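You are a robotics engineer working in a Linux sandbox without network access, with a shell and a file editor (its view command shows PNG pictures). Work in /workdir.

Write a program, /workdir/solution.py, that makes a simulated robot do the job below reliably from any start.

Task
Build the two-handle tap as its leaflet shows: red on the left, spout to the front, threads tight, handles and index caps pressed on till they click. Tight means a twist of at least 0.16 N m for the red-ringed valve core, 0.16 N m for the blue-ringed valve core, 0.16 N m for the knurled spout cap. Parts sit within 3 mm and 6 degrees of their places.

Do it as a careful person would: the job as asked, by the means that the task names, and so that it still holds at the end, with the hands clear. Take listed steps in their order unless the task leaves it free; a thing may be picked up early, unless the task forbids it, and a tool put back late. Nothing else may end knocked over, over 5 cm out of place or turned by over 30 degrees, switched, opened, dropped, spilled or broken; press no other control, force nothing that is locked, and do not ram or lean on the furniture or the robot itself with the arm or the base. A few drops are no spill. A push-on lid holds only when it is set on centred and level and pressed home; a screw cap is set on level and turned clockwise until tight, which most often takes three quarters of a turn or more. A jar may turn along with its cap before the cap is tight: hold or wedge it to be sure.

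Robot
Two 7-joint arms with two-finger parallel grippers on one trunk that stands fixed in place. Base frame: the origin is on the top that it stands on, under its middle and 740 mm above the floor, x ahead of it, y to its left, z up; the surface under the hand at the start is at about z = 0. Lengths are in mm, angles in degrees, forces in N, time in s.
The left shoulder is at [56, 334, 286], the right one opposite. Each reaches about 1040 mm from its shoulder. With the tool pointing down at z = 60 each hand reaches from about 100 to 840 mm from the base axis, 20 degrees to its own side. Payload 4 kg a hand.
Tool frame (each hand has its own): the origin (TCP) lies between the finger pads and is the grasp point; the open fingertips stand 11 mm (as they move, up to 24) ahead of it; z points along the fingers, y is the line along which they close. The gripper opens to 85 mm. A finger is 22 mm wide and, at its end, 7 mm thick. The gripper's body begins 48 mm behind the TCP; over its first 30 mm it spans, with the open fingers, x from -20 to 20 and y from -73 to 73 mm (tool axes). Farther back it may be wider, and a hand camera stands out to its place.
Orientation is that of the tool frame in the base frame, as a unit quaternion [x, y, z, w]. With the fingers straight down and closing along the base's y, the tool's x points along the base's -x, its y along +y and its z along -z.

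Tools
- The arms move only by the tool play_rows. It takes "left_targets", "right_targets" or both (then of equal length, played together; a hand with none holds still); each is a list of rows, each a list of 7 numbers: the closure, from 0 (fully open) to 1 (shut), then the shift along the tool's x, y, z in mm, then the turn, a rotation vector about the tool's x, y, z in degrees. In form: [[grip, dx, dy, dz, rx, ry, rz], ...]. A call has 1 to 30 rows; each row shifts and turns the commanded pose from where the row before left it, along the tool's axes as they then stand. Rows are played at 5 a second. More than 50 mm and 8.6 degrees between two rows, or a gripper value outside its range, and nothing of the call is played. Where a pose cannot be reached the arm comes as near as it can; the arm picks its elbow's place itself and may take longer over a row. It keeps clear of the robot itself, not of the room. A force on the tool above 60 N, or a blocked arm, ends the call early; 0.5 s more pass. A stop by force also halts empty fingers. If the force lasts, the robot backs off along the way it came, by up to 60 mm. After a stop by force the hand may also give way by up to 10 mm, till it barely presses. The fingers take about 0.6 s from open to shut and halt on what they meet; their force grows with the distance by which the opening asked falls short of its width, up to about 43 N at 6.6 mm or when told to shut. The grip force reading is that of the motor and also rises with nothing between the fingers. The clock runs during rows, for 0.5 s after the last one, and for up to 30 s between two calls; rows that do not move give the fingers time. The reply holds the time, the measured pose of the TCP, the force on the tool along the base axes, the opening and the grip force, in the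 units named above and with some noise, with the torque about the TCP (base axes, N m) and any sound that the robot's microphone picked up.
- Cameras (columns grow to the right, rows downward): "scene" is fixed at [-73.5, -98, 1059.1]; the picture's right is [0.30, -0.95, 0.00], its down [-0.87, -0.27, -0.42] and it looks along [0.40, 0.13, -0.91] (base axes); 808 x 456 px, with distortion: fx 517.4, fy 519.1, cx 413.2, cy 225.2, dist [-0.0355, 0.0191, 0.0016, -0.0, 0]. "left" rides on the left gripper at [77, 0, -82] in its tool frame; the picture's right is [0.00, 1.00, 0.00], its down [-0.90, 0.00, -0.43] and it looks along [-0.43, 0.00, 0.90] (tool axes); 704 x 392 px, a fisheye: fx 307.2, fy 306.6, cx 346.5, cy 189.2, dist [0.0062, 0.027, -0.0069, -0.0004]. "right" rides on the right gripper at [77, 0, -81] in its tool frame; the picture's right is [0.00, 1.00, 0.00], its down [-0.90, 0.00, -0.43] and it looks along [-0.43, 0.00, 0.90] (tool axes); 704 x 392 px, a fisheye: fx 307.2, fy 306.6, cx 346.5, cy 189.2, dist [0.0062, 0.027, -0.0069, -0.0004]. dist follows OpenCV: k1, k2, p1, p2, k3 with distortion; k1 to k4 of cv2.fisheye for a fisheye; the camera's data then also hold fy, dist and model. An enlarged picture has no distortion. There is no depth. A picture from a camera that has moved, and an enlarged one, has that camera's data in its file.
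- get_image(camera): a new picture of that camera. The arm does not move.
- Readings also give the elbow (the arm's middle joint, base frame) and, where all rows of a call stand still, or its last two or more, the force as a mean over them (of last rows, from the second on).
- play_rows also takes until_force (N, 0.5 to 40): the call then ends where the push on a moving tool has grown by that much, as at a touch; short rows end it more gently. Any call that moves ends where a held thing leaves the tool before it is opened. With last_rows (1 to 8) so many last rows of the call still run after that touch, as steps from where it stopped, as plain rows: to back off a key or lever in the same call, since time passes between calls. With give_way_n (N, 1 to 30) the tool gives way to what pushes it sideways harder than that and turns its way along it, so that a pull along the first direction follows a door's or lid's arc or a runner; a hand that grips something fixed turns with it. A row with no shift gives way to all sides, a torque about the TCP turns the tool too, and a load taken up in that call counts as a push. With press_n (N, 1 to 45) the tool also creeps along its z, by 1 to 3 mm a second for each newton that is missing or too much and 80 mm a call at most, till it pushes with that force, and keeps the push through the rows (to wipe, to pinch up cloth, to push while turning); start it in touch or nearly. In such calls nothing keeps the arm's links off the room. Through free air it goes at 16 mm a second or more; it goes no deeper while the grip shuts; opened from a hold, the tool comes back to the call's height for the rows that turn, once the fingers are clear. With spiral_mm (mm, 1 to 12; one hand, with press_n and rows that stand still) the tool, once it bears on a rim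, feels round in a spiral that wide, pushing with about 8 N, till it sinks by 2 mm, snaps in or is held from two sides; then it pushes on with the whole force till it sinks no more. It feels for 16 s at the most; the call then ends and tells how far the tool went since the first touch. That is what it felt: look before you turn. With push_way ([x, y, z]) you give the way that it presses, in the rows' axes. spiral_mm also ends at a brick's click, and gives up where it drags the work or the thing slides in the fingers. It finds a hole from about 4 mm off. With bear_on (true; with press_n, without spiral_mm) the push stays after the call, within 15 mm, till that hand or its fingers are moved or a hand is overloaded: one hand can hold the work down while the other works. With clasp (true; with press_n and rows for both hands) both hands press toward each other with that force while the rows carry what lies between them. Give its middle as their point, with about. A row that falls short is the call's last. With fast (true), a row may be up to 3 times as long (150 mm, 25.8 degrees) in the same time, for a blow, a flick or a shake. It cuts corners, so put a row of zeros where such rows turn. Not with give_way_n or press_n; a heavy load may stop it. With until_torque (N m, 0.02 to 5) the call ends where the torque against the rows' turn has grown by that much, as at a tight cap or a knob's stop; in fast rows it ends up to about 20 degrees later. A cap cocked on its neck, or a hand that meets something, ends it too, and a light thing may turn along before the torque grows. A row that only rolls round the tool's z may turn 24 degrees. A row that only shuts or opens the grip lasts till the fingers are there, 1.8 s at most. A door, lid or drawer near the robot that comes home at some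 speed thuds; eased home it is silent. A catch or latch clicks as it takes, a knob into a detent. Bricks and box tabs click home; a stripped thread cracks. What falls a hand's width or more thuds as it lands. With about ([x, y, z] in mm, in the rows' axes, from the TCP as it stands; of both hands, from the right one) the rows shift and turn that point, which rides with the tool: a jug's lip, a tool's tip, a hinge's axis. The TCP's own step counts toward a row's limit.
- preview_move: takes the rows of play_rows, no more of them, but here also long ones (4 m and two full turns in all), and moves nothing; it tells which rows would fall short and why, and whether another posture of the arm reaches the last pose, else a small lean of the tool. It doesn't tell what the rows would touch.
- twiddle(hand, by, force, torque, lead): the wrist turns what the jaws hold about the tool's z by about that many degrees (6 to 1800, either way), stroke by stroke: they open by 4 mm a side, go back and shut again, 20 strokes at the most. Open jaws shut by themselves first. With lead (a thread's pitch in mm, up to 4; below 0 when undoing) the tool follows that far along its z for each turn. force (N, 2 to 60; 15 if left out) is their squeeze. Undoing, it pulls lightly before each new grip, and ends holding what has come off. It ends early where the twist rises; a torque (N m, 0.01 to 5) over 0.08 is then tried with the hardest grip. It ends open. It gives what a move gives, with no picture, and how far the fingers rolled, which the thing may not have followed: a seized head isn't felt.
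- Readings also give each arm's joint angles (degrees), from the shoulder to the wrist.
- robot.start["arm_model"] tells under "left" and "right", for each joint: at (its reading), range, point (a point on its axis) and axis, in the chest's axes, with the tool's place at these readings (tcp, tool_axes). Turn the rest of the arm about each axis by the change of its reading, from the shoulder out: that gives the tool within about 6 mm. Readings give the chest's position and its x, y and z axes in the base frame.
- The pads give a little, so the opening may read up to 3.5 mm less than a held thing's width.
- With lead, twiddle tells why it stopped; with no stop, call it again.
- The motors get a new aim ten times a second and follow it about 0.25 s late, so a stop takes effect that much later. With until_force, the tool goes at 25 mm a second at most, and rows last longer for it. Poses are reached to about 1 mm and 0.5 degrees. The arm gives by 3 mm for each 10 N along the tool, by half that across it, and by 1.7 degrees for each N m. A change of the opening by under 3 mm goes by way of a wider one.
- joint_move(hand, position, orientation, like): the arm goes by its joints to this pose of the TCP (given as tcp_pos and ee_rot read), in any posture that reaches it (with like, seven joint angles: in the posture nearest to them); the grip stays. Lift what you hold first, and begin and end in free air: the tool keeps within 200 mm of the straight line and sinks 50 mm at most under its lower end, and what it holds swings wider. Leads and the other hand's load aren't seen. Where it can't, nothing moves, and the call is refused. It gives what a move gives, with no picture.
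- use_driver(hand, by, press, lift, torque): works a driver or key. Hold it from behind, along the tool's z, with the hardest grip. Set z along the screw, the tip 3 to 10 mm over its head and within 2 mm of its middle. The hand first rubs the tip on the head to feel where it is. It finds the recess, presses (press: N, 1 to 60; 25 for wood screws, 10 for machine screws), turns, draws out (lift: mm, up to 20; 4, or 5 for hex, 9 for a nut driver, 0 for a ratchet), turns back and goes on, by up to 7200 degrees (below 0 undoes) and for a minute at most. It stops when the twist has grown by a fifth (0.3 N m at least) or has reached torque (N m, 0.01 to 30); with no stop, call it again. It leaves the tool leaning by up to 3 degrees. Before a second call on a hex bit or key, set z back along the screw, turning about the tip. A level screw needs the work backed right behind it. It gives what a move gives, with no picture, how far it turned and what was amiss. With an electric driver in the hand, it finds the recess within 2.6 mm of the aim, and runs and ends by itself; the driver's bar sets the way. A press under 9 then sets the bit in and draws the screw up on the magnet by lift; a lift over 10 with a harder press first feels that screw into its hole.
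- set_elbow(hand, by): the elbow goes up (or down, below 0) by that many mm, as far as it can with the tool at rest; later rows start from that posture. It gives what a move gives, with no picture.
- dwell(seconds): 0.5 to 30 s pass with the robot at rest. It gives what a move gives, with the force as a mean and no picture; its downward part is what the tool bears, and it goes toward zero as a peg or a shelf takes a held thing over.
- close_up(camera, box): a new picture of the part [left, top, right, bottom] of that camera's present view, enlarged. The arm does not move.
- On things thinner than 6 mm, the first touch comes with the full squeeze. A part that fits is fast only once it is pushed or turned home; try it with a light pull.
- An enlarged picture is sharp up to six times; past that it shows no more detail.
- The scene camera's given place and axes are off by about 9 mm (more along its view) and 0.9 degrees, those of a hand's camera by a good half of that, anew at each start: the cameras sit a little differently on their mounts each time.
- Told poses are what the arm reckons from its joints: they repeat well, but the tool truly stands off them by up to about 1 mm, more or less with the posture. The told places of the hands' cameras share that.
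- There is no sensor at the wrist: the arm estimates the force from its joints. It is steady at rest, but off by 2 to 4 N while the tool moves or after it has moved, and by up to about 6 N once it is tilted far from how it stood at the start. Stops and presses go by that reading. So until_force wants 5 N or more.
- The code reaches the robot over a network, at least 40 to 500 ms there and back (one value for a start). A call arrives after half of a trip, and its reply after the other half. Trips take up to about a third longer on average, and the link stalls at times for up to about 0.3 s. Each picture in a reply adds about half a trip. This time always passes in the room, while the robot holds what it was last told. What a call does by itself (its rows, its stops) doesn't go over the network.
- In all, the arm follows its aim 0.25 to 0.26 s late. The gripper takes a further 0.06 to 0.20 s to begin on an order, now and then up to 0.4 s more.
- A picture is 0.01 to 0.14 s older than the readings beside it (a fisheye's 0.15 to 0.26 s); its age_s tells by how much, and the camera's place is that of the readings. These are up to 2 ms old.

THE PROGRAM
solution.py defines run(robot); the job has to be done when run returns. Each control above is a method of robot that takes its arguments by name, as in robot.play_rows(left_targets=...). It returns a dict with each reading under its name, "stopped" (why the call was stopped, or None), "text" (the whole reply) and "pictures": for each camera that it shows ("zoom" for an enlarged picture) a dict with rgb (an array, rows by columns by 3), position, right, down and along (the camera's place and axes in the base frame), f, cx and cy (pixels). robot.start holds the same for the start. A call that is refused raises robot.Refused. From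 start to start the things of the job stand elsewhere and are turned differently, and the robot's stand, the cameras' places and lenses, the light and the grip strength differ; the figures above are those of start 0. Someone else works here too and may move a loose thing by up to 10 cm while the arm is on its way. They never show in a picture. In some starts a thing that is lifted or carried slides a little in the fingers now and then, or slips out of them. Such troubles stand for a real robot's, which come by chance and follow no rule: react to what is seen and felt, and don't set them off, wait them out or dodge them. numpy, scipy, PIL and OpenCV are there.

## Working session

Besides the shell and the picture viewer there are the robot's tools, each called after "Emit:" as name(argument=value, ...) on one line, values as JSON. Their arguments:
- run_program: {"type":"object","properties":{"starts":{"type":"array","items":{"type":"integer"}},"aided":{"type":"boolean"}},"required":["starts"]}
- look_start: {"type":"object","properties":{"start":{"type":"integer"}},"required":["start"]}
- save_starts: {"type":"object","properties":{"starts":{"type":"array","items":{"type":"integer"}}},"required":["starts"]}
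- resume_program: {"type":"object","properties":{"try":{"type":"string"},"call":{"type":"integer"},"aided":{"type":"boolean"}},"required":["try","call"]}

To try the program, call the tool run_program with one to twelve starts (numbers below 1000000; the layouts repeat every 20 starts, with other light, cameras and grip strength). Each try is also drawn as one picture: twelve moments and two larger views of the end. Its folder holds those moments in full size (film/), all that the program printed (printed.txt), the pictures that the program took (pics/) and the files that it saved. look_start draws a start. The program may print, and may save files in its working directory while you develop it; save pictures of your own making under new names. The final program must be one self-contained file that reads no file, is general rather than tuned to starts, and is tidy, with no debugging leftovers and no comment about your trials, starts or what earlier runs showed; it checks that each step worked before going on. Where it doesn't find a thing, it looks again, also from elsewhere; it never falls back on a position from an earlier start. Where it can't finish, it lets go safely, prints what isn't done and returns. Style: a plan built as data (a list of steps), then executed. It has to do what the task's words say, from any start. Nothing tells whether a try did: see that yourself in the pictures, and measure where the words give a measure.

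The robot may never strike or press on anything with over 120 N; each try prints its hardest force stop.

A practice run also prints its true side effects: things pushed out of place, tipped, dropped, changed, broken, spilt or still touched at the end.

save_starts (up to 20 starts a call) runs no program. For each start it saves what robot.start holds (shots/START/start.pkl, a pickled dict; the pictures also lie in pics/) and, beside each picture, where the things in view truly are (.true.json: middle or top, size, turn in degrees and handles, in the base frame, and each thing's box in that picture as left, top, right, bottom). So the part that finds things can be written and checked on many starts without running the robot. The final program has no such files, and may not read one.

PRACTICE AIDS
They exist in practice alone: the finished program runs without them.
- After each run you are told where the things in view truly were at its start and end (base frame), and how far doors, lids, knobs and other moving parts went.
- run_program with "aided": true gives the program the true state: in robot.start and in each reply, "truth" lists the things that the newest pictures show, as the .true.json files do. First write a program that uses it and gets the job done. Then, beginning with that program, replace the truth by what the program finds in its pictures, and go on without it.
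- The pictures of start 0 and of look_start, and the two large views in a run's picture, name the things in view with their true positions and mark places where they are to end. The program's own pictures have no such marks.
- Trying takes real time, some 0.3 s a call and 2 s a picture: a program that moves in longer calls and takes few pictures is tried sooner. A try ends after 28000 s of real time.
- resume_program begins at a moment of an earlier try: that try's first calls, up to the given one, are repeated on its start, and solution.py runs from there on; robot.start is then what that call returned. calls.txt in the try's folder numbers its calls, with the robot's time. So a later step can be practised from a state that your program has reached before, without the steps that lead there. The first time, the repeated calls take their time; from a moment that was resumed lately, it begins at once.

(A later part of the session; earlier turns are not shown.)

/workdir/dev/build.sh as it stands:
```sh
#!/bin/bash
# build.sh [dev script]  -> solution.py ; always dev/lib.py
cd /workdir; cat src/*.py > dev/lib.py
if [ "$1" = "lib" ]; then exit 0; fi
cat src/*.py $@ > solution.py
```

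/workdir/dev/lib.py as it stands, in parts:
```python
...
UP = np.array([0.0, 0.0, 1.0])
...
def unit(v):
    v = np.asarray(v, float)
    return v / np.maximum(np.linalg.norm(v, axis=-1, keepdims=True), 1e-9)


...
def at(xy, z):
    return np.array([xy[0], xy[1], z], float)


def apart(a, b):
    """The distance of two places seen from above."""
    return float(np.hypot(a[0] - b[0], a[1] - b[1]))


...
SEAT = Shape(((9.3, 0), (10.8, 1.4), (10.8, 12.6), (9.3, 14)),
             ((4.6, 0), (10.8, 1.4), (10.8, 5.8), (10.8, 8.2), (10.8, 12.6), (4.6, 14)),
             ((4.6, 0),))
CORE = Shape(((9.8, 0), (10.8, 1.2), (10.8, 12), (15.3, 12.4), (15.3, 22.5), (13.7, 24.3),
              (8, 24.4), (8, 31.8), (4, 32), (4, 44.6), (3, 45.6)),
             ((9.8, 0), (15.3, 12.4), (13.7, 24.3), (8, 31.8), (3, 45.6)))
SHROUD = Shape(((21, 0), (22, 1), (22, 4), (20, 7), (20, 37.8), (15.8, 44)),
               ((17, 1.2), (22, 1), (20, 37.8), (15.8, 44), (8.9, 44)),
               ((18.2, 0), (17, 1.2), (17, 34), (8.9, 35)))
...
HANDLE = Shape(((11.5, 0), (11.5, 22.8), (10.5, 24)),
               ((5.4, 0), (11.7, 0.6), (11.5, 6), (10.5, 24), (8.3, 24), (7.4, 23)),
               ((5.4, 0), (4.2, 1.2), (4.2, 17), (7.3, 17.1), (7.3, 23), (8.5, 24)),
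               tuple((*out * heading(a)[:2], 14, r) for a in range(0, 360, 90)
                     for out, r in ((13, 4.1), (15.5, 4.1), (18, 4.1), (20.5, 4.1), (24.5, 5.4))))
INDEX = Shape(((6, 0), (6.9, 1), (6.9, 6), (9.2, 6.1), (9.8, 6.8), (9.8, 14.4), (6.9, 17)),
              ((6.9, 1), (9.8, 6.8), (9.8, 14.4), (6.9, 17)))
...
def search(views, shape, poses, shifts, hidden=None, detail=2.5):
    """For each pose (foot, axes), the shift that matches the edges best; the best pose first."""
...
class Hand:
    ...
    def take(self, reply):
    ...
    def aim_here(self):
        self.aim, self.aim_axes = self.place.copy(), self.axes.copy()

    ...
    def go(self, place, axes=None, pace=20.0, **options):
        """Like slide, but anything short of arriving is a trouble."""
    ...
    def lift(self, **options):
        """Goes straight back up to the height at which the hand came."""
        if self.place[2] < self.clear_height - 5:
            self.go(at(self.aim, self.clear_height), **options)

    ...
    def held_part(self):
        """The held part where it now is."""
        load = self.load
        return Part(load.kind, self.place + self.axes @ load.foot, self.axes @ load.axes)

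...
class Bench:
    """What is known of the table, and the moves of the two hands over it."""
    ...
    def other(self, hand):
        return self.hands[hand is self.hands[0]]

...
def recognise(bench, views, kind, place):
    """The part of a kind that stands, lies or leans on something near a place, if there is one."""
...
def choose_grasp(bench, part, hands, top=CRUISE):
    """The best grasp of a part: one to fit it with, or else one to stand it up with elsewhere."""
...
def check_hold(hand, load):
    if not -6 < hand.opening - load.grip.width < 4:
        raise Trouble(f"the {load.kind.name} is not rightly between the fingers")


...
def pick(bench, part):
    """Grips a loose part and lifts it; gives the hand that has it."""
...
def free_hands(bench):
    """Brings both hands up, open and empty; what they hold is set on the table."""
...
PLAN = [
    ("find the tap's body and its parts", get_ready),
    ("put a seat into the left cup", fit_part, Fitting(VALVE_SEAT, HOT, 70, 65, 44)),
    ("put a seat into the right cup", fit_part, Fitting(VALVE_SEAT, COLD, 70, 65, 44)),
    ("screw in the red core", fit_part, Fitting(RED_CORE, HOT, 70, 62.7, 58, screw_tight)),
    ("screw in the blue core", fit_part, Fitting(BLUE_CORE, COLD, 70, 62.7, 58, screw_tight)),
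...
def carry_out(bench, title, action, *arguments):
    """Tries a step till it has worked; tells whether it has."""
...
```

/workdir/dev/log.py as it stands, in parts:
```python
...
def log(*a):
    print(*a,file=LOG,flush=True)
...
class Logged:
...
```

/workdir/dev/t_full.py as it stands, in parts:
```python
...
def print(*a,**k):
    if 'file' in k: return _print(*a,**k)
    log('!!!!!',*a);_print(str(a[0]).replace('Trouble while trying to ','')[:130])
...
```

View /workdir/dev/a.png

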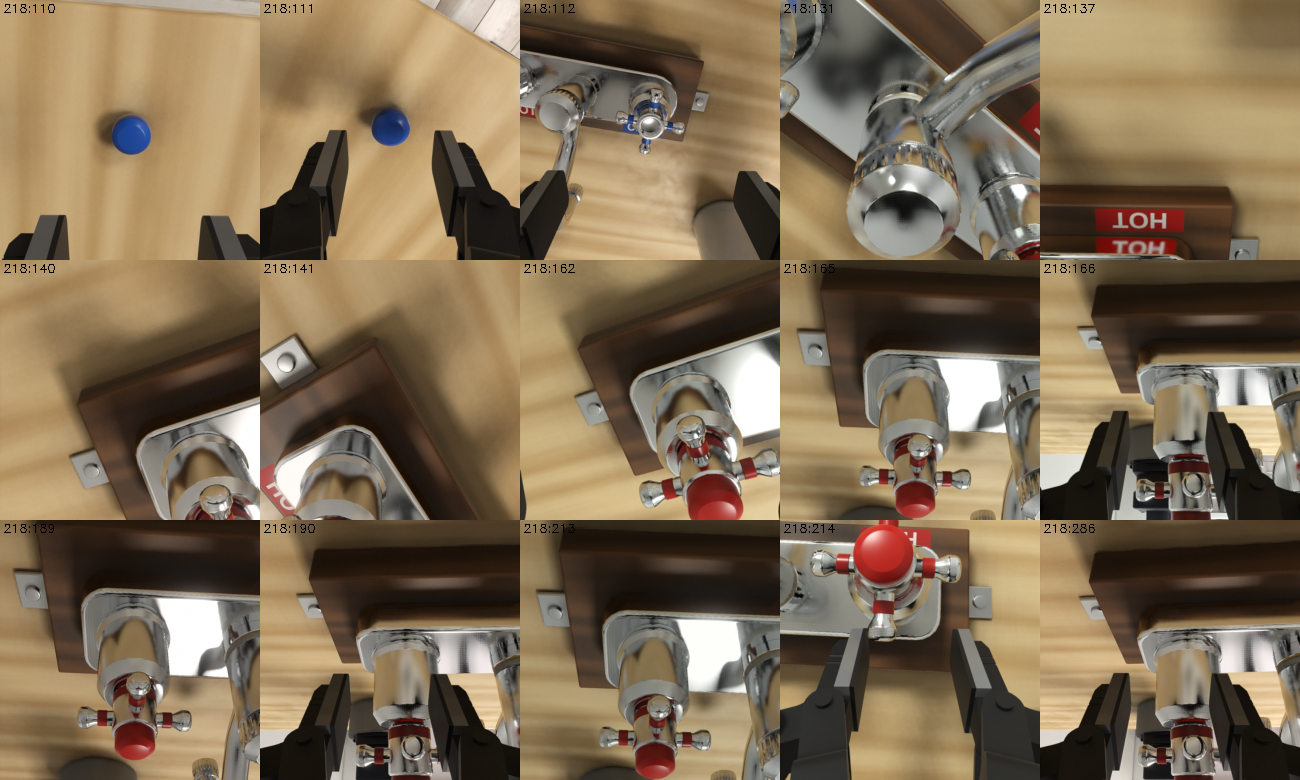

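```bash
cd /workdir; cat > dev/falls.py <<'E'
import re,glob,numpy as np,collections,sys
R=collections.defaultdict(list)
for f in sorted(glob.glob('runs/0*_start*/log.txt')):
    if len(sys.argv)>1 and f[5:8] not in sys.argv[1:]: continue
    L=open(f).read().split('\n');pend=None
    for i,l in enumerate(L):
        m=re.match(r'\s+DROP (.*) u\S+ \[(.*)\]',l)
        if m: pend=('i',np.array(m[2].split(),float),i)
        elif 'left the tool' in l and ' p[' in l and not (pend and i-pend[2]<4): pend=('n',np.array(re.search(r' p\[(.*?)\]',l)[1].split(','),float),i)
        m=re.match(r'\s+MOVED (.*) -> \[(.*)\] yaw \S+ tilt (\d+)',l)
        if m and pend and i-pend[2]<45:
            p=np.array(m[2].split(','),float);k=m[1].replace('red-ringed ','').replace('blue-ringed ','').replace('red ','').replace('blue ','')
            R[k].append((int(np.hypot(*(p-pend[1])[:2])),pend[0],int(pend[1][2]),int(m[3])));pend=None
for k,v in R.items(): print(k,' '.join(f'{d}{s}(z{z},t{t})' for d,s,z,t in sorted(v)))
E
python dev/falls.py; sed -n '/^class Kind/,/^HOT/p' src/20_shapes.py | head -90
```

```text
knurled spout cap 2i(z151,t0) 3n(z128,t0) 8i(z195,t0) 9i(z154,t0) 14i(z195,t0) 15i(z195,t7) 22n(z140,t0) 22n(z140,t180) 41i(z194,t180) 85i(z195,t180) 136i(z194,t180)
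index cap 12n(z83,t57) 15i(z167,t58) 37i(z195,t180) 37i(z195,t180) 38i(z194,t158) 50i(z161,t180) 70i(z195,t180) 96i(z143,t58) 138i(z146,t180) 173i(z169,t90) 187i(z195,t180) 228n(z182,t180) 281i(z195,t180) 336i(z195,t90)
valve core 0i(z160,t0) 42n(z140,t118) 44i(z195,t90) 44i(z195,t118) 50n(z140,t118) 55i(z196,t118) 59n(z139,t118) 83i(z195,t0) 96i(z160,t90) 130i(z195,t90) 130n(z189,t118) 178i(z195,t118) 183i(z194,t90) 207n(z184,t90)
cross handle 0i(z193,t0) 17n(z135,t0) 18n(z139,t0) 90n(z190,t180) 103n(z189,t0) 131i(z193,t0) 137n(z182,t0) 177i(z147,t180) 185i(z143,t180) 192i(z162,t180) 200i(z154,t0) 202n(z186,t180) 226i(z194,t180) 274i(z193,t0) 289i(z194,t180) 487i(z195,t180)
valve seat 0i(z194,t0) 0i(z194,t0) 1i(z157,t0) 3i(z194,t0) 3i(z194,t0) 4i(z153,t180) 4i(z194,t0) 4i(z195,t0) 8i(z194,t0) 19i(z195,t0) 21i(z148,t0) 35i(z194,t0) 47i(z194,t90) 66i(z194,t0) 126i(z194,t90) 127i(z194,t0) 188i(z194,t180) 203n(z171,t0) 221i(z194,t90) 223i(z194,t180)
chrome shroud 1i(z196,t0) 10i(z195,t0) 31n(z140,t93) 32n(z140,t93) 36n(z139,t93) 37i(z195,t93) 52n(z136,t93) 61i(z195,t180) 80n(z128,t93) 81i(z194,t180) 84n(z140,t180) 92n(z139,t0) 102i(z195,t93) 116i(z194,t0) 125i(z195,t93) 126i(z195,t93) 140i(z194,t93) 218i(z195,t0) 248i(z196,t180) 320i(z194,t93) 1350i(z194,t93)
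slide ring 1n(z31,t0) 29i(z195,t90) 50i(z194,t180) 71i(z195,t0) 85i(z194,t0) 88n(z181,t0) 104i(z195,t180) 124i(z195,t180) 128i(z143,t0) 205i(z195,t180) 229i(z194,t0)
swivel spout 11i(z194,t94) 13i(z194,t0) 18i(z194,t0) 22i(z143,t0) 24i(z194,t94) 51n(z152,t0) 55n(z166,t0) 60n(z139,t0) 76n(z149,t0) 103n(z158,t94) 263i(z194,t94)
class Kind:
    """A kind of part. It is fitted with the first of its grips.

    bands tell how it looks from above: (tint, height, inner radius, outer radius, the share that
    is enough). falls are its axes in each way in which it can lie; from a tilt of up to steady
    it drops back onto its foot. stuff is the tint that shows however it lies.
    """
    name: str
    shape: Shape
    grips: tuple
    bands: tuple
    falls: np.ndarray
    steady: float
    tint: str = "plain"
    stuff: str = "plain"

    def settles_at(self, tilt):
        """The tilt at which it comes to rest if it is let go at a tilt."""
        tilts = [round(angle_between(fall[:, 2], UP)) for fall in self.falls if tilt > self.steady]
        return min(tilts, key=lambda rest: abs(rest - tilt), default=0)


def coloured_kinds(tint):
    between_arms = (45, 135, 225, 315)
    return (
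        Kind(f"{tint}-ringed valve core", CORE, (Grip(30.5, 18, 13),),
             ((tint, 24, 9, 12.5, 0.7), ("brass", 33, 0, 6, 0.7), ("wood", 0, 27, 33, 0.4)),
             turn("y", (68, 90, 118)), 16, tint, "brass"),
        Kind(f"{tint}-ringed cross handle", HANDLE,
             (Grip(31.5, 14, 4, between_arms, lean=15, play=0),
              *(Grip(46, 14, 1, between_arms, out=out) for out in (-17.5, 17.5))),
             ((tint, 16, 14.5, 18.5, 0.25), ("plain", 24, 0, 10, 0.7),
              ("not " + tint, 24, 0, 8, 0.95), ("wood", 0, 36, 42, 0.4)),
             turn("y", (180,)), 75, tint),
        Kind(f"{tint} index cap", INDEX, (Grip(20, 12, 7.5), Grip(20, 8.5, 1)),
             ((tint, 14, 4, 8.5, 0.85), (tint, 15, 0, 4, 0.85), ("not " + tint, 11, 13, 17, 0.9),
              ("wood", 0, 18, 24, 0.4)),
             turn("y", (59, 90, 180)), 16, tint, tint))


VALVE_SEAT = Kind("valve seat", SEAT, (Grip(21.6, 8, 5), Grip(21.6, 10.5, 1)),
                  (("white", 14, 6, 9, 0.9), ("not white", 14, 0, 3, 0.8),
                   ("not pale", 9, 14, 18, 0.75), ("wood", 0, 18, 24, 0.4)),
                  turn("y", (90,)), 30)
CHROME_SHROUD = Kind("chrome shroud", SHROUD, (Grip(40, 24, 14),),
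                     (("pale", 44, 10.5, 15, 0.85), ("plain", 41, 16.5, 19, 0.7),
                      ("dark", 44, 0, 7, 0.8), ("wood", 0, 34, 40, 0.4)),
                     turn("y", (93, 180)), 20)
SLIDE_RING = Kind("slide ring", RING,
                  (Grip(34, 2.5, -2, (-36, -18, 0, 18, 36, 144, 162, 180, 198, 216)),
                   Grip(34, 3.5, 1)),
                  (("white", 12, 12, 15.5, 0.9), ("not pale", 12, 0, 8, 0.9),
                   ("not pale", 10, 19.5, 23, 0.9), ("wood", 0, 40, 46, 0.4)),
                  turn("y", ()), 45)
SPOUT = Kind("swivel spout", HUB, (Grip(34, 44, 34.5, (90, 270), (9,)),),
             (("pale", 48, 12, 15.5, 0.85), ("not white", 48, 0, 7, 0.6),
              ("not pale", 48, 20, 24, 0.65), ("wood", 0, 32, 38, 0.3)),
             turn("y", 3.5) @ turn("x", (93, -93)), 8)
SPOUT_CAP = Kind("knurled spout cap", CAP, (Grip(32.6, 8, 2.5),),
                 (("pale", 20, 0, 4, 0.9), ("pale", 20, 4, 9, 0.9), ("plain", 18, 10.5, 14.5, 0.75),
                  ("not pale", 12, 19, 23, 0.8), ("wood", 0, 25, 31, 0.4)),
                 turn("y", (90, 180)), 35)
RED_CORE, RED_HANDLE, RED_INDEX = coloured_kinds("red")
BLUE_CORE, BLUE_HANDLE, BLUE_INDEX = coloured_kinds("blue")


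@dataclass(eq=False)
class Part:
    """A part where it is. Its z is its axis, its x runs along its tube, an arm or its rest."""
    kind: Kind
    foot: np.ndarray
    axes: np.ndarray
    score: float = 1.0

    @property
    def yaw(self):
        return bearing(self.axes[:, 0])

    @property
    def tilt(self):
        return angle_between(self.axes[:, 2], UP)

    @property
    def upright(self):
        return self.tilt < 5

    @property
    def middle(self):
        return self.foot + self.axes[:, 2] * self.kind.shape.height / 2
```

```bash
cd /workdir; sed -n '/^def tints/,/^def spot_parts/p;/^def spot_newcomers/,/^def spot_[a-m,o-z]/p' src/40_find.py | head -110; cat src/55_clear.py
```

```text
def tints(view):
    """Soft masks of the colours in a view, judged against the table's wood in it."""
    seen, wood = hues(view.rgb), view.picture["wood"]
    redder, yellower, lighter = seen - wood[:, None, None]
    woody = ((abs(redder) < 0.13) & (abs(yellower - 0.04) < 0.21) & (yellower > redder - 0.17)
             & (lighter > -0.6))
    wood_red, wood_yellow, wood_light = np.median(seen[:, woody], axis=1) if woody.any() else wood
    redness = seen[0] - wood_red + 0.13
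    yellowness = seen[1] - (0.3 * wood_yellow - 0.04)
    light = np.exp(seen[2] - wood_light)
    warmth = yellowness / (0.7 * wood_yellow + 0.04)
    plain = ramp(warmth, 0.62, 0.42) * ramp(yellowness, -0.3, -0.2) * ramp(redness, 0.25, 0.15)
    masks = {
        "plain": plain,
        "pale": plain * ramp(light, 0.35, 0.55),
        "white": plain * ramp(light, 0.95, 1.1),
        "dark": ramp(light, 0.7, 0.5),
        "sharp": ramp(ndimage.morphological_gradient(seen[2] - seen[1], 3), 0.12, 0.24),
        "wood": (ramp(warmth, 0.42, 0.62) * ramp(yellowness, 0.65, 0.5)
                 * ramp(redness, 0.33, 0.25) * ramp(light, 0.3, 0.45)),
        "brown": (ramp(redness, 0.2, 0.28) * ramp(redness, 0.75, 0.6)
                  * ramp(yellowness - redness, 0.2, 0.1) * ramp(light, 0.9, 0.75)),
        "brass": ramp(yellowness, 0.42, 0.6) * ramp(redness - yellowness, 0.1, -0.1),
        "red": ramp(redness, 0.45, 0.7) * ramp(redness - yellowness, 0.1, 0.35),
        "blue": ramp(redness + yellowness, -0.25, -0.55),
    }
    masks.update({"not " + name: 1 - mask for name, mask in masks.items()})
    return {name: mask.astype(np.float32) for name, mask in masks.items()}


class TableMap:
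    """A grid over the table on which views are laid flat."""

    def __init__(self, low, high, step):
        self.step = step
        self.x, self.y = (np.arange(low[k], high[k], step) for k in (0, 1))
        self.xy = np.stack(np.meshgrid(self.x, self.y, indexing="ij"), -1)

    def flatten(self, view, mask, z):
        """The mask of an enlarged view at the height z."""
        cells = np.float32([(0, 0), (100, 0), (100, 100), (0, 100)])
        places = view.on_level(cells + view.size / 2, z)[:, :2]
        grid = np.float32((places - self.xy[0, 0]) / self.step)[:, ::-1]
        warp = cv2.getPerspectiveTransform(np.float32(cells + view.size / 2), grid.copy())
        return cv2.warpPerspective(mask, warp, (len(self.y), len(self.x)))

    def band_share(self, flat, inner, outer):
        offsets = np.arange(-np.ceil(outer / self.step), np.ceil(outer / self.step) + 1) * self.step
        radius = np.hypot(*np.meshgrid(offsets, offsets))
        kernel = ((radius >= inner) & (radius <= outer)).astype(np.float32)
        return cv2.filter2D(flat, -1, kernel / kernel.sum(), borderType=cv2.BORDER_CONSTANT)


def around(view, mask, foot, marks):
    """The mask at marks (radius, height) about a foot, for each whole degree of bearing."""
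    marks = np.array(marks, float)
    points = foot + heading(np.arange(360))[:, None] * marks[:, :1] + UP * marks[:, 1:]
    return sample(mask, view.project(points))


def folded_bearing(values, fold):
    """The bearing of a pattern that repeats fold times in a turn, and how clear it is."""
    wave = (values.mean(axis=1) * np.exp(1j * fold * np.radians(np.arange(360)))).sum()
    return np.degrees(np.angle(wave)) / fold, abs(wave) / (values.mean(axis=1).sum() + 1e-6)


def tube_bearing(view, masks, foot):
    """The bearing of the spout's tube over the table, and how much of the tube shows."""
    arch = SPOUT_TUBE[2:11]
    along = around(view, masks["plain"], foot, arch)
    best = np.zeros(360)
    for k, (radius, _) in enumerate(arch):
        half = int(np.degrees(7 / radius))
        line = ndimage.uniform_filter1d(along[:, k], 2 * half + 1, mode="wrap")
        best += line - (np.roll(line, 2 * half + 2) + np.roll(line, -2 * half - 2)) / 2
    return float(best.argmax()), best.max() / len(arch)


def describe(view, masks, kind, place):
    """An upright part at a place, turned as a view shows and scored by its tube, arms or rest."""
    foot, yaw, score = at(place, 0), 0.0, 1.0
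    if kind is SPOUT:
        yaw, share = tube_bearing(view, masks, foot)
        score = ramp(share, 0.2, 0.45)
    elif kind.shape is HANDLE:
        bands = around(view, masks[kind.tint], foot, ((15.5, 16), (16.5, 16), (17.5, 16)))
        yaw, clear = folded_bearing(bands, 4)
        score = ramp(clear, 0.15, 0.45)
    elif kind is SLIDE_RING:
        rest = around(view, masks["brown"], foot, ((24, 2), (26, 2)))
        yaw, _ = folded_bearing(rest, 2)
        foot[2], score = (REST_TOP, 1.0) if rest.mean() > 0.25 else (0.0, 0.7)
    return Part(kind, foot, turn("z", yaw), float(score))


def band_peaks(view, masks, bands):
    """The places in an enlarged view that have these bands of tints round them, with scores."""
    corners = view.on_level(np.array(list(product((0, 1), (0, 1)))) * view.size, 20)[:, :2]
    table = TableMap(np.maximum(corners.min(0), -800), np.minimum(corners.max(0), 800), 1.25)
    score = 1
    for tint, z, inner, outer, enough in bands:
        share = table.band_share(table.flatten(view, masks[tint], z), inner, outer)
        score = score * (0.95 * ramp(share, 0.35 * enough, enough) + 0.05 * share)
    for i, j in np.argwhere((score == ndimage.maximum_filter(score, 21)) & (score > 0.25))[:300]:
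        near = np.s_[max(i - 4, 0):i + 5, max(j - 4, 0):j + 5]
        weight = np.maximum(score[near] - 0.7 * score[i, j], 0)[..., None]
        yield (table.xy[near] * weight).sum(axis=(0, 1)) / weight.sum(), float(score[i, j])


def spot_parts(view, kinds):
# ---------------------------------------------------------------- keeping clear

def tip_reach(opening):
    """How far the fingertips stand ahead of the TCP."""
    return float(np.interp(opening, (0, 10, 30, 47, 65, 85), (24, 24.3, 23.6, 21.6, 17.8, 11.1)))


def hand_balls(opening):
    """Balls (x, y, z, radius) that fill the hand, in the tool's frame."""
    y, tip = opening / 2, tip_reach(opening)
    finger = [(x, y + 3.5, tip - 4, 4.2) for x in (-7.5, 0, 7.5)]
    finger += [(x, y + 7, tip - back, 7.5) for x in (-4.5, 4.5) for back in (12, 23, 34)]
    finger += [(0, y + 9, tip - 49, 16)]
    finger += [tuple(b) for b in np.linspace((0, y + 23, tip - 51, 13), (0, 59, -78, 16), 3)]
    body = [(0, side, -68, 23) for side in (-20, 20)] + [(-41, 0, -90, 17), (-41, 0, -110, 17)]
    body += [(0, 0, z, 43) for z in (-120, -155, -190, -225, -260)] + [(0, 0, -310, 66)]
    body += [(80, 0, -96, 24)] + [(52, side, -152, 25) for side in (-27, 0, 27)]
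    return np.array(finger + [(x, -y, z, r) for x, y, z, r in finger] + body, float)


def part_balls(kind):
    """Balls that fill a part, in its own frame."""
    shape, balls = kind.shape, []
    size = min(4.0, shape.height / 2)
    for z in np.linspace(size, shape.height - size, int(shape.height // 10) + 1):
        out = max(np.interp(z, *np.array(shape.outline).T[::-1]) - size, 0)
        balls += [(*out * heading(a)[:2], z, size) for a in range(0, 360, 45 if out else 360)]
    return np.array(balls + list(shape.limbs), float)


def moved(balls, place, axes):
    """Balls given in a frame, for one or many poses of that frame."""
    centres = np.asarray(place)[..., None, :] + balls[:, :3] @ np.swapaxes(axes, -1, -2)
    return np.concatenate([centres, np.broadcast_to(balls[:, 3:], centres.shape[:-1] + (1,))], -1)


def link_balls(start, end, shares, radius):
    """Balls along a link, for one or many of its poses."""
    shares = np.array(shares)[:, None]
    centres = start[..., None, :] * (1 - shares) + end[..., None, :] * shares
    return np.concatenate([centres, np.full(centres.shape[:-1] + (1,), float(radius))], -1)


def block(xy, bottom, top, rounding, half=(0, 0), yaw=0.0):
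    """An upright box with rounded sides; with no half sizes, a cylinder."""
    return (xy[0], xy[1], (bottom + top) / 2, *half, (top - bottom) / 2, rounding, yaw)


def ball_blocks(balls):
    return [block(b, b[2] - b[3], b[2] + b[3], b[3]) for b in balls]


def part_blocks(part):
    shape, foot = part.kind.shape, part.foot
    if not part.upright:
        return ball_blocks(moved(part_balls(part.kind), foot, part.axes))
    tiers = ([(15.5, 24.5), (8, 32), (4, CORE.height)] if shape is CORE
             else [(shape.radius, shape.height)])
    return ([block(foot, foot[2], foot[2] + z, r) for r, z in tiers]
            + ball_blocks(moved(np.reshape(shape.limbs, (-1, 4)), foot, part.axes)))


def board_blocks(board):
    blocks = [block(board.middle, 0, BOARD_TOP, 1, (50, 125), board.yaw),
              block(board.middle, 0, 7, 1, (13, 145), board.yaw),
              block(board.middle, 0, DECK_TOP, 20, (11, 85), board.yaw)]
    blocks += [block(board.middle, 0, z, r) for r, z in ((17, 52), (10, 104.5), (6, POST.height))]
    return blocks + [block(board.place(s), 0, CUP.height, CUP.radius) for s in (HOT, COLD)]


TRUNK_BLOCKS = [block((0, 0), 0, 42, 51), block((0, 0), 0, 68, 44), block((0, 0), 0, 100, 32),
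                block((-22, 0), 95, 125, 2, (86, 25))]
TRUNK_BLOCKS += [block((24 - 0.21 * z, 0), z - 30, z + 30, 24) for z in range(150, 800, 60)]


def gaps_to_blocks(balls, blocks):
    """The least gap between each set of balls and the blocks."""
    flat = balls.reshape(-1, 4)
    gaps = np.full(len(flat), 100.0)
    for x, y, z, half_x, half_y, half_z, rounding, yaw in blocks:
        reach = np.hypot(half_x, half_y) + rounding + 30 + flat[:, 3]
        near = np.flatnonzero((abs(flat[:, 0] - x) < reach) & (abs(flat[:, 1] - y) < reach))
        out = np.abs((flat[near, :3] - (x, y, z)) @ turn("z", yaw)) - (half_x, half_y, half_z)
        side = np.linalg.norm(np.maximum(out[:, :2], 0), axis=1) - rounding
        gap = (np.hypot(np.maximum(side, 0), np.maximum(out[:, 2], 0))
               + np.minimum(np.maximum(side, out[:, 2]), 0))
        gaps[near] = np.minimum(gaps[near], gap - flat[near, 3])
    return np.minimum(gaps.reshape(balls.shape[:-1]).min(axis=-1), 30)
```

```bash
cd /workdir; cat > dev/presses.sh <<'E'
#!/bin/bash
# lengths of the runs of play_rows after the last twiddle: 14 = one press round (click heard), 19 = two rounds
for d in runs/$1_*; do echo -n "$(basename $d) "; awk '{a[NR]=$4; if($4=="twiddle") t=NR} END{n=0; for(i=t+1;i<=NR;i++){ if(a[i]=="play_rows") n++; else { if(n>8) printf "%d ", n; n=0 } } print ""}' $d/calls.txt; done
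E
chmod +x dev/presses.sh; dev/presses.sh 032 | tr '\n' '|'; echo; dev/presses.sh 033 | tr '\n' '|'; echo; sed -n '/^def spot_newcomers/,/^class /p' src/40_find.py | head -50
```

```text
032_start200 14 14 14 14 |032_start201 14 14 14 14 |032_start202 14 |032_start203 14 14 14 13 |032_start204 13 14 13 14 |032_start205 13 14 13 14 |032_start206 14 14 14 14 |032_start207 14 14 14 13 |032_start208 14 13 14 14 |032_start209 14 14 14 14 |
033_start210 14 13 14 13 |033_start211 14 14 13 13 |033_start212 13 14 13 13 |033_start213 14 13 14 13 |033_start214 13 14 14 14 |033_start215 13 13 14 14 |033_start216 14 14 14 13 |033_start217 14 14 14 13 |033_start218 13 14 13 |033_start219 13 14 14 13 |
def spot_newcomers(view, before, kind, known):
    """The places of things that an earlier view did not show, scored by how they suit a kind.

    What lies within the known balls is left out.
    """
    masks = tints(view)
    pixels = np.stack(np.meshgrid(*map(np.arange, view.size)), -1)
    then = sample(before.rgb, before.project(view.on_level(pixels, 0)))
    change = np.moveaxis(hues(view.rgb) - hues(then), 0, -1) * (1.5, 1.5, 0.6)
    new = np.uint8((np.linalg.norm(change - np.median(change, axis=(0, 1)), axis=2) > 0.15)
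                   & (np.maximum(masks["not wood"], masks["sharp"]) > 0.5) & then.any(axis=2))
    for ball in known[view.shows(known[:, :3], -40)]:
        cv2.circle(new, view.project(ball[:3]).astype(int).tolist(),
                   int(ball[3] * view.scale(ball[:3])), 0, -1)
    patches, count = ndimage.label(ndimage.binary_opening(new, iterations=3))
    for inside in (patches == k + 1 for k in range(count)):
        place = view.on_level(pixels[inside].mean(axis=0), 20)
        size = inside.sum() / max(view.scale(place), 0.1) ** 2 / kind.shape.area
        yield place, min(size, 1 / size) * (0.3 + masks[kind.stuff][inside].mean())


def spot_board(view):
    """The tap's body by its brass, its bright deck and its labels; and how well it matches."""
    masks = {name: cv2.GaussianBlur(mask, (0, 0), 1.0) for name, mask in tints(view).items()}
    marks = {
        "brass": [(0, 0, 60), (0, 0, 85), (0, 0, 110)]
        + [(x, s + y, 69) for s in (HOT, COLD) for x, y in ((14, 0), (-14, 0), (0, 14), (0, -14))],
        "plain": [(x, y, 43) for x in (-20, 20) for y in (-40, 40)],
        "brown": [(x, y, BOARD_TOP) for x, y in ((0, 116), (0, -116), (43, 0), (-43, 0))],
        "red": [(-LABEL_OUT - 3, HOT + y, BOARD_TOP) for y in (-21, 21)],
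        "blue": [(-LABEL_OUT - 3, COLD + y, BOARD_TOP) for y in (-22, 22)],
    }
    pixels = np.argwhere(masks["brass"] > 0.5)[:, ::-1]
    middles = np.unique(np.round(view.on_level(pixels, 85) / 3), axis=0)[:8000] * (3, 3, 0)
    best = (0.0, None)
    for yaw in range(-180, 180, 2) if len(middles) else ():
        score = 1
        for tint, points in marks.items():
            points = middles[:, None] + np.array(points) @ turn("z", yaw).T
            share = sample(masks[tint], view.project(points)).mean(axis=1)
            score = score * (share ** 3 if tint == "brass" else 0.2 + 0.8 * share)
        if score.max() > best[0]:
            best = (float(score.max()), Board(middles[score.argmax()], float(yaw)))
    return best


@dataclass
class Room:
```

```bash
cd /workdir
cat > dev/t_fall.py <<'E'
import traceback
CONDS=[(56,20),(140,20),(56,8)]
def run(robot):
    robot=Logged(robot);out=open('falls.txt','w')
    bench=Bench(robot,[step[2].kind for step in PLAN if step[1] is fit_part])
    carry_out(bench,*PLAN[0])
    k=int(bench.hands[0].lens['rgb'].sum())
    parts=[p for p in bench.loose if p.kind.shape in (SEAT,CORE,SHROUD,HANDLE,INDEX)]
    for part in sorted(parts,key=lambda p:p.kind.shape.height):
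        try:
            free_hands(bench)
            if abs(choose_grasp(bench,part,bench.hands).stance.axes[2,0])>0.1: continue
            hand=pick(bench,part);k+=1;z,pace=CONDS[k%3]
            hand.go(hand.aim+(z-hand.held_part().foot[2])*UP)
            d=unit(at(bench.board.middle-hand.place,0))*pace;step=[*d@hand.aim_axes,0,0,0]
            hand.go(hand.aim-3*d);check_hold(hand,hand.load)
            g=1-(hand.opening+8)/85;p=hand.place+3*d
            hand.take(robot.play_rows(**{hand.side+'_targets':[[1,*step]]+[[g,*step]]*3}));hand.aim_here();hand.load=None;hand.gap=hand.opening
            hand.lift();robot.dwell(seconds=4)
            T=[t for c in ('scene',hand.side,bench.other(hand).side) for t in robot.get_image(camera=c)['truth'] if t['name']==part.kind.name]
            old=[t for t in SEEN if t['name']==part.kind.name]+[t for t in robot.start['truth'] if t['name']==part.kind.name and apart(t['centre'],part.foot)>10]
            T=[t for t in T if not any(apart(t['centre'],o['centre'])<3 for o in old)]
            t=min(T,key=lambda t:apart(t['centre'],p),default=None)
            if t: SEEN.append(t)
            print(json.dumps([part.kind.name,z,pace,int(apart(t['centre'],p)) if t else -1,t and t['tilt'],p.round().tolist(),t and t['centre']]),file=out,flush=True)
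        except Trouble as e: log('T',e)
        except Exception: log(traceback.format_exc())
SEEN=[]
E
dev/build.sh dev/log.py dev/t_fall.py; python -c "import solution"
```

```text
(no output)
```

Emit:
run_program(starts=[0,6,7,10,13,14,17], aided=true)

```text
start 0: the program ran to its end; ended at 266 s after 114 calls; force stops 0; side effects: mixer button cold on the floor; picture: runs/034_start0/film.png
truly, at the start (base frame, mm): valve seat middle [195.0, 223.0, 7.0], turned 28.0 degrees; chrome shroud middle [295.0, 173.0, 22.0], turned -102.0 degrees; valve seat middle [397.0, -365.0, 7.0], turned 7.0 degrees; chrome shroud middle [340.0, -359.0, 22.0], turned -21.0 degrees; slide ring middle [445.0, 195.0, 10.0], turned -85.0 degrees; swivel spout middle [441.0, -204.0, 40.0], turned 2.0 degrees; red-ringed valve core middle [284.0, 275.0, 23.0], turned -145.0 degrees; red-ringed cross handle middle [477.0, 278.0, 12.0], turned -92.0 degrees; red index cap middle [179.0, 286.0, 8.0], turned -51.0 degrees; blue-ringed valve core middle [268.0, -101.0, 23.0], turned -110.0 degrees; blue-ringed cross handle middle [367.0, -263.0, 12.0], turned -96.0 degrees; blue index cap middle [246.0, -360.0, 8.0], turned -115.0 degrees; knurled spout cap middle [349.0, 245.0, 10.0], turned -82.0 degrees; two-handle tap leaflet middle [598.0, 2.0, 133.0], turned -89.0 degrees; ring rest middle [445.0, 195.0, 4.0], turned -85.0 degrees
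truly, at the end (base frame, mm): valve seat middle [124.0, 203.0, 7.0], turned 35.0 degrees; chrome shroud middle [295.0, 173.0, 22.0], turned -102.0 degrees; valve seat middle [397.0, -372.0, 7.0], turned -3.0 degrees; chrome shroud middle [340.0, -359.0, 22.0], turned -21.0 degrees; slide ring middle [445.0, 195.0, 10.0], turned -85.0 degrees; swivel spout middle [441.0, -204.0, 40.0], turned 2.0 degrees; red-ringed valve core middle [284.0, 275.0, 23.0], turned -145.0 degrees; red-ringed cross handle middle [477.0, 278.0, 12.0], turned -92.0 degrees; red index cap middle [179.0, 286.0, 8.0], turned -51.0 degrees; blue-ringed valve core middle [268.0, -101.0, 23.0], turned -110.0 degrees; blue-ringed cross handle middle [367.0, -263.0, 12.0], turned -96.0 degrees; blue index cap middle [359.0, -1067.0, -730.0], turned -124.0 degrees; knurled spout cap middle [349.0, 245.0, 10.0], turned -82.0 degrees

start 6: the program ran to its end; ended at 429 s after 206 calls; force stops 0; side effects: none; picture: runs/034_start6/film.png
truly, at the start (base frame, mm): valve seat middle [165.0, 252.0, 7.0], turned -171.0 degrees; chrome shroud middle [207.0, -45.0, 22.0], turned 27.0 degrees; valve seat middle [448.0, -52.0, 7.0], turned -49.0 degrees; chrome shroud middle [202.0, -284.0, 22.0], turned 176.0 degrees; slide ring middle [421.0, 139.0, 10.0], turned -56.0 degrees; swivel spout middle [454.0, -207.0, 40.0], turned -3.0 degrees; red-ringed valve core middle [214.0, 88.0, 23.0], turned 106.0 degrees; red-ringed cross handle middle [459.0, 261.0, 12.0], turned -86.0 degrees; red index cap middle [238.0, 202.0, 8.0], turned -128.0 degrees; blue-ringed valve core middle [265.0, -221.0, 23.0], turned -60.0 degrees; blue-ringed cross handle middle [353.0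, -261.0, 12.0], turned -90.0 degrees; blue index cap middle [272.0, -340.0, 8.0], turned -84.0 degrees; knurled spout cap middle [568.0, 231.0, 10.0], turned -146.0 degrees; ring rest middle [421.0, 139.0, 4.0], turned -56.0 degrees; two-handle tap leaflet middle [615.0, -56.0, 133.0], turned -94.0 degrees
truly, at the end (base frame, mm): valve seat middle [165.0, 252.0, 7.0], turned -171.0 degrees; chrome shroud middle [182.0, -45.0, 22.0], turned 34.0 degrees; valve seat middle [453.0, -69.0, 10.0], turned -8.0 degrees; chrome shroud middle [202.0, -284.0, 22.0], turned 176.0 degrees; slide ring middle [421.0, 139.0, 10.0], turned -56.0 degrees; swivel spout middle [454.0, -207.0, 40.0], turned -3.0 degrees; red-ringed valve core middle [181.0, 66.0, 14.0], turned -176.0 degrees; red-ringed cross handle middle [462.0, 272.0, 12.0], turned -86.0 degrees; red index cap middle [261.0, 228.0, 10.0], turned 30.0 degrees; blue-ringed valve core middle [262.0, -230.0, 23.0], turned -64.0 degrees; blue-ringed cross handle middle [352.0, -293.0, 12.0], turned -90.0 degrees; blue index cap middle [175.0, -149.0, 8.0], turned -92.0 degrees; knurled spout cap middle [568.0, 231.0, 10.0], turned -146.0 degrees; ring rest middle [421.0, 139.0, 4.0], turned -56.0 degrees; two-handle tap leaflet middle [615.0, -56.0, 133.0], turned -94.0 degrees

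start 7: the program ran to its end; ended at 461 s after 219 calls; force stops 0; side effects: none; picture: runs/034_start7/film.png
truly, at the start (base frame, mm): valve seat middle [270.0, 110.0, 7.0], turned -59.0 degrees; chrome shroud middle [526.0, 242.0, 22.0], turned -80.0 degrees; valve seat middle [190.0, -47.0, 7.0], turned -119.0 degrees; chrome shroud middle [459.0, -170.0, 22.0], turned -170.0 degrees; slide ring middle [444.0, 55.0, 10.0], turned -110.0 degrees; swivel spout middle [501.0, -382.0, 40.0], turned -18.0 degrees; red-ringed valve core middle [265.0, -139.0, 23.0], turned -92.0 degrees; red-ringed cross handle middle [280.0, 175.0, 12.0], turned 101.0 degrees; red index cap middle [350.0, 121.0, 8.0], turned 60.0 degrees; blue-ringed valve core middle [460.0, -235.0, 23.0], turned -1.0 degrees; blue-ringed cross handle middle [377.0, -317.0, 12.0], turned -23.0 degrees; blue index cap middle [327.0, -424.0, 8.0], turned -111.0 degrees; knurled spout cap middle [446.0, 190.0, 10.0], turned -18.0 degrees; two-handle tap leaflet middle [619.0, -41.0, 133.0], turned -91.0 degrees; ring rest middle [444.0, 55.0, 4.0], turned -110.0 degrees
truly, at the end (base frame, mm): valve seat middle [266.0, 158.0, 7.0], turned 14.0 degrees; chrome shroud middle [535.0, 253.0, 22.0], turned -80.0 degrees; valve seat middle [149.0, -36.0, 10.0], turned -111.0 degrees; chrome shroud middle [474.0, -183.0, 22.0], turned -176.0 degrees; slide ring middle [444.0, 55.0, 10.0], turned -110.0 degrees; swivel spout middle [501.0, -382.0, 40.0], turned -18.0 degrees; red-ringed valve core middle [239.0, -103.0, 14.0], turned 134.0 degrees; red-ringed cross handle middle [280.0, 175.0, 12.0], turned 101.0 degrees; red index cap middle [347.0, 129.0, 8.0], turned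 51.0 degrees; blue-ringed valve core middle [477.0, -257.0, 23.0], turned 8.0 degrees; blue-ringed cross handle middle [381.0, -338.0, 12.0], turned -23.0 degrees; blue index cap middle [327.0, -351.0, 8.0], turned -107.0 degrees; knurled spout cap middle [446.0, 190.0, 10.0], turned -18.0 degrees; ring rest middle [444.0, 55.0, 4.0], turned -110.0 degrees; two-handle tap leaflet middle [619.0, -41.0, 133.0], turned -91.0 degrees

start 10: the program ran to its end; ended at 437 s after 199 calls; force stops 0; side effects: none; picture: runs/034_start10/film.png
truly, at the start (base frame, mm): valve seat middle [249.0, -59.0, 7.0], turned -119.0 degrees; chrome shroud middle [197.0, -183.0, 22.0], turned 160.0 degrees; valve seat middle [430.0, -249.0, 7.0], turned -73.0 degrees; chrome shroud middle [203.0, -288.0, 22.0], turned -57.0 degrees; slide ring middle [473.0, 67.0, 10.0], turned -87.0 degrees; swivel spout middle [450.0, -408.0, 40.0], turned 21.0 degrees; red-ringed valve core middle [285.0, 145.0, 23.0], turned -172.0 degrees; red-ringed cross handle middle [353.0, 247.0, 12.0], turned -71.0 degrees; red index cap middle [217.0, 239.0, 8.0], turned 90.0 degrees; blue-ringed valve core middle [274.0, -269.0, 23.0], turned 16.0 degrees; blue-ringed cross handle middle [345.0, -383.0, 12.0], turned -67.0 degrees; blue index cap middle [275.0, -488.0, 8.0], turned -56.0 degrees; knurled spout cap middle [481.0, 253.0, 10.0], turned 78.0 degrees; ring rest middle [473.0, 67.0, 4.0], turned -87.0 degrees; two-handle tap leaflet middle [633.0, -13.0, 133.0], turned -90.0 degrees
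truly, at the end (base frame, mm): valve seat middle [217.0, -50.0, 7.0], turned -159.0 degrees; chrome shroud middle [181.0, -192.0, 22.0], turned 154.0 degrees; valve seat middle [436.0, -260.0, 7.0], turned -66.0 degrees; chrome shroud middle [192.0, -289.0, 22.0], turned -59.0 degrees; slide ring middle [473.0, 67.0, 10.0], turned -87.0 degrees; swivel spout middle [450.0, -408.0, 40.0], turned 21.0 degrees; red-ringed valve core middle [299.0, 218.0, 14.0], turned 137.0 degrees; red-ringed cross handle middle [353.0, 253.0, 12.0], turned -71.0 degrees; red index cap middle [232.0, 232.0, 8.0], turned 3.0 degrees; blue-ringed valve core middle [244.0, -300.0, 15.0], turned -65.0 degrees; blue-ringed cross handle middle [342.0, -398.0, 12.0], turned -66.0 degrees; blue index cap middle [275.0, -488.0, 8.0], turned -56.0 degrees; knurled spout cap middle [481.0, 253.0, 10.0], turned 78.0 degrees; ring rest middle [473.0, 67.0, 4.0], turned -87.0 degrees; two-handle tap leaflet middle [633.0, -13.0, 133.0], turned -90.0 degrees

start 13: the program ran to its end; ended at 401 s after 192 calls; force stops 0; side effects: mixer button cold on the floor; picture: runs/034_start13/film.png
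truly, at the start (base frame, mm): valve seat middle [249.0, -110.0, 7.0], turned 117.0 degrees; chrome shroud middle [427.0, 270.0, 22.0], turned -68.0 degrees; valve seat middle [239.0, -448.0, 7.0], turned -18.0 degrees; chrome shroud middle [162.0, -206.0, 22.0], turned -158.0 degrees; slide ring middle [403.0, 172.0, 10.0], turned -82.0 degrees; swivel spout middle [467.0, -400.0, 40.0], turned -14.0 degrees; red-ringed valve core middle [203.0, -36.0, 23.0], turned -32.0 degrees; red-ringed cross handle middle [301.0, 156.0, 12.0], turned -108.0 degrees; red index cap middle [175.0, 241.0, 8.0], turned 39.0 degrees; blue-ringed valve core middle [398.0, -269.0, 23.0], turned 34.0 degrees; blue-ringed cross handle middle [347.0, -468.0, 12.0], turned -21.0 degrees; blue index cap middle [253.0, -510.0, 8.0], turned 104.0 degrees; knurled spout cap middle [518.0, 190.0, 10.0], turned -19.0 degrees; two-handle tap leaflet middle [625.0, -115.0, 133.0], turned -92.0 degrees; ring rest middle [403.0, 172.0, 4.0], turned -82.0 degrees
truly, at the end (base frame, mm): valve seat middle [237.0, -111.0, 7.0], turned 103.0 degrees; chrome shroud middle [432.0, 290.0, 22.0], turned -62.0 degrees; valve seat middle [239.0, -448.0, 7.0], turned -18.0 degrees; chrome shroud middle [123.0, -192.0, 21.0], turned -107.0 degrees; slide ring middle [403.0, 172.0, 10.0], turned -82.0 degrees; swivel spout middle [467.0, -400.0, 40.0], turned -13.0 degrees; red-ringed valve core middle [179.0, -24.0, 23.0], turned -30.0 degrees; red-ringed cross handle middle [163.0, 223.0, 12.0], turned -74.0 degrees; red index cap middle [174.0, 245.0, 8.0], turned 38.0 degrees; blue-ringed valve core middle [427.0, -311.0, 14.0], turned 42.0 degrees; blue-ringed cross handle middle [430.0, -489.0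, 12.0], turned -168.0 degrees; knurled spout cap middle [518.0, 190.0, 10.0], turned -19.0 degrees; ring rest middle [403.0, 172.0, 4.0], turned -82.0 degrees; two-handle tap leaflet middle [625.0, -115.0, 133.0], turned -92.0 degrees

start 14: the program ran to its end; ended at 416 s after 222 calls; force stops 0; side effects: none; picture: runs/034_start14/film.png
truly, at the start (base frame, mm): valve seat middle [538.0, 410.0, 7.0], turned -131.0 degrees; chrome shroud middle [269.0, 131.0, 22.0], turned -10.0 degrees; valve seat middle [371.0, -134.0, 7.0], turned 144.0 degrees; chrome shroud middle [225.0, -39.0, 22.0], turned 167.0 degrees; slide ring middle [422.0, 220.0, 10.0], turned -87.0 degrees; swivel spout middle [512.0, -265.0, 40.0], turned -154.0 degrees; red-ringed valve core middle [448.0, 14.0, 23.0], turned -111.0 degrees; red-ringed cross handle middle [377.0, 349.0, 12.0], turned -59.0 degrees; red index cap middle [159.0, 344.0, 8.0], turned -152.0 degrees; blue-ringed valve core middle [448.0, -137.0, 23.0], turned 117.0 degrees; blue-ringed cross handle middle [341.0, -222.0, 12.0], turned -119.0 degrees; blue index cap middle [310.0, -289.0, 8.0], turned -79.0 degrees; knurled spout cap middle [576.0, 321.0, 10.0], turned -78.0 degrees; ring rest middle [422.0, 220.0, 4.0], turned -87.0 degrees; two-handle tap leaflet middle [616.0, 57.0, 133.0], turned -90.0 degrees
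truly, at the end (base frame, mm): valve seat middle [545.0, 420.0, 7.0], turned -146.0 degrees; chrome shroud middle [265.0, 135.0, 22.0], turned -10.0 degrees; valve seat middle [370.0, -151.0, 7.0], turned 129.0 degrees; chrome shroud middle [176.0, -64.0, 21.0], turned 108.0 degrees; slide ring middle [422.0, 220.0, 10.0], turned -87.0 degrees; swivel spout middle [513.0, -267.0, 40.0], turned -154.0 degrees; red-ringed valve core middle [449.0, 58.0, 14.0], turned 177.0 degrees; red-ringed cross handle middle [383.0, 347.0, 12.0], turned -44.0 degrees; red index cap middle [159.0, 344.0, 8.0], turned -152.0 degrees; blue-ringed valve core middle [472.0, -183.0, 20.0], turned 126.0 degrees; blue-ringed cross handle middle [320.0, -225.0, 12.0], turned -174.0 degrees; blue index cap middle [216.0, -171.0, 8.0], turned -72.0 degrees; knurled spout cap middle [576.0, 321.0, 10.0], turned -78.0 degrees; two-handle tap leaflet middle [616.0, 57.0, 133.0], turned -90.0 degrees; ring rest middle [422.0, 220.0, 4.0], turned -87.0 degrees

start 17: the program ran to its end; ended at 261 s after 140 calls; force stops 0; side effects: none; picture: runs/034_start17/film.png
truly, at the start (base frame, mm): valve seat middle [247.0, 86.0, 7.0], turned -80.0 degrees; chrome shroud middle [455.0, -2.0, 22.0], turned 65.0 degrees; valve seat middle [242.0, -338.0, 7.0], turned 174.0 degrees; chrome shroud middle [263.0, -210.0, 22.0], turned 170.0 degrees; slide ring middle [427.0, 139.0, 10.0], turned -69.0 degrees; swivel spout middle [474.0, -355.0, 40.0], turned -4.0 degrees; red-ringed valve core middle [575.0, 263.0, 23.0], turned 87.0 degrees; red-ringed cross handle middle [340.0, 212.0, 12.0], turned -72.0 degrees; red index cap middle [327.0, 290.0, 8.0], turned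 160.0 degrees; blue-ringed valve core middle [228.0, -84.0, 23.0], turned -98.0 degrees; blue-ringed cross handle middle [349.0, -300.0, 12.0], turned -16.0 degrees; blue index cap middle [281.0, -379.0, 8.0], turned -97.0 degrees; knurled spout cap middle [461.0, 219.0, 10.0], turned -177.0 degrees; two-handle tap leaflet middle [615.0, -79.0, 133.0], turned -91.0 degrees; ring rest middle [427.0, 139.0, 4.0], turned -69.0 degrees
truly, at the end (base frame, mm): valve seat middle [240.0, 97.0, 7.0], turned -86.0 degrees; chrome shroud middle [455.0, -2.0, 22.0], turned 65.0 degrees; valve seat middle [216.0, -381.0, 7.0], turned -175.0 degrees; chrome shroud middle [263.0, -210.0, 22.0], turned 170.0 degrees; slide ring middle [427.0, 139.0, 10.0], turned -69.0 degrees; swivel spout middle [474.0, -355.0, 40.0], turned -4.0 degrees; red-ringed valve core middle [583.0, 276.0, 23.0], turned 89.0 degrees; red-ringed cross handle middle [340.0, 212.0, 12.0], turned -72.0 degrees; red index cap middle [327.0, 290.0, 8.0], turned 160.0 degrees; blue-ringed valve core middle [244.0, -83.0, 14.0], turned -95.0 degrees; blue-ringed cross handle middle [349.0, -300.0, 12.0], turned -16.0 degrees; blue index cap middle [281.0, -379.0, 8.0], turned -97.0 degrees; knurled spout cap middle [461.0, 219.0, 10.0], turned -177.0 degrees; ring rest middle [427.0, 139.0, 4.0], turned -69.0 degrees; two-handle tap leaflet middle [615.0, -79.0, 133.0], turned -91.0 degrees
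```

```bash
cd /workdir; dev/build.sh; python - <<'E'
import glob,json,collections
R=collections.defaultdict(list)
for f in glob.glob('runs/034_*/falls.txt'):
    for l in open(f):
        n,z,p,d,t,*_=json.loads(l);R[z,p].append((d if d>=0 else 999,n.split()[-2 if 'index' in n else -1][:4],t))
for k,v in R.items(): print(k,len(v),' '.join(f'{d}{n}{t if t else ""}' for d,n,t in sorted(v,key=lambda x:x[0])))
E
grep -h "^T " runs/034_*/log.txt | cut -c1-90 | sort | uniq -c
```

```text
(56, 8) 16 4shro 5seat 6hand 7hand 8inde 10core 11seat 11hand 12seat 12seat 13seat 14shro 15core 18seat90 43core90 51core118
(140, 20) 11 17core118 17inde180 18shro 20shro 20shro 23shro 41seat90 44core118 44core118 54shro93 153hand180
(56, 20) 13 15seat 15hand 20hand 20hand180 26core 28core 31hand 34inde90 40core118 46seat180 52core58 73core118 146inde180
      1 T the blue index cap is not where it was
     17 T the left hand did not arrive: out of reach
      1 T the left hand did not arrive: stopped in row 3 (left hand): the held thing left the tool
      1 T the left hand did not arrive: stopped in row 7 (left hand): the force on the tool change
      1 T the right hand did not arrive: stopped in row 1 (right hand): the held thing left the to
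      1 T the right hand did not arrive: stopped in row 3 (right hand): the held thing left the to
      1 T the valve seat is not rightly between the fingers
      1 T the valve seat is not where it was
```

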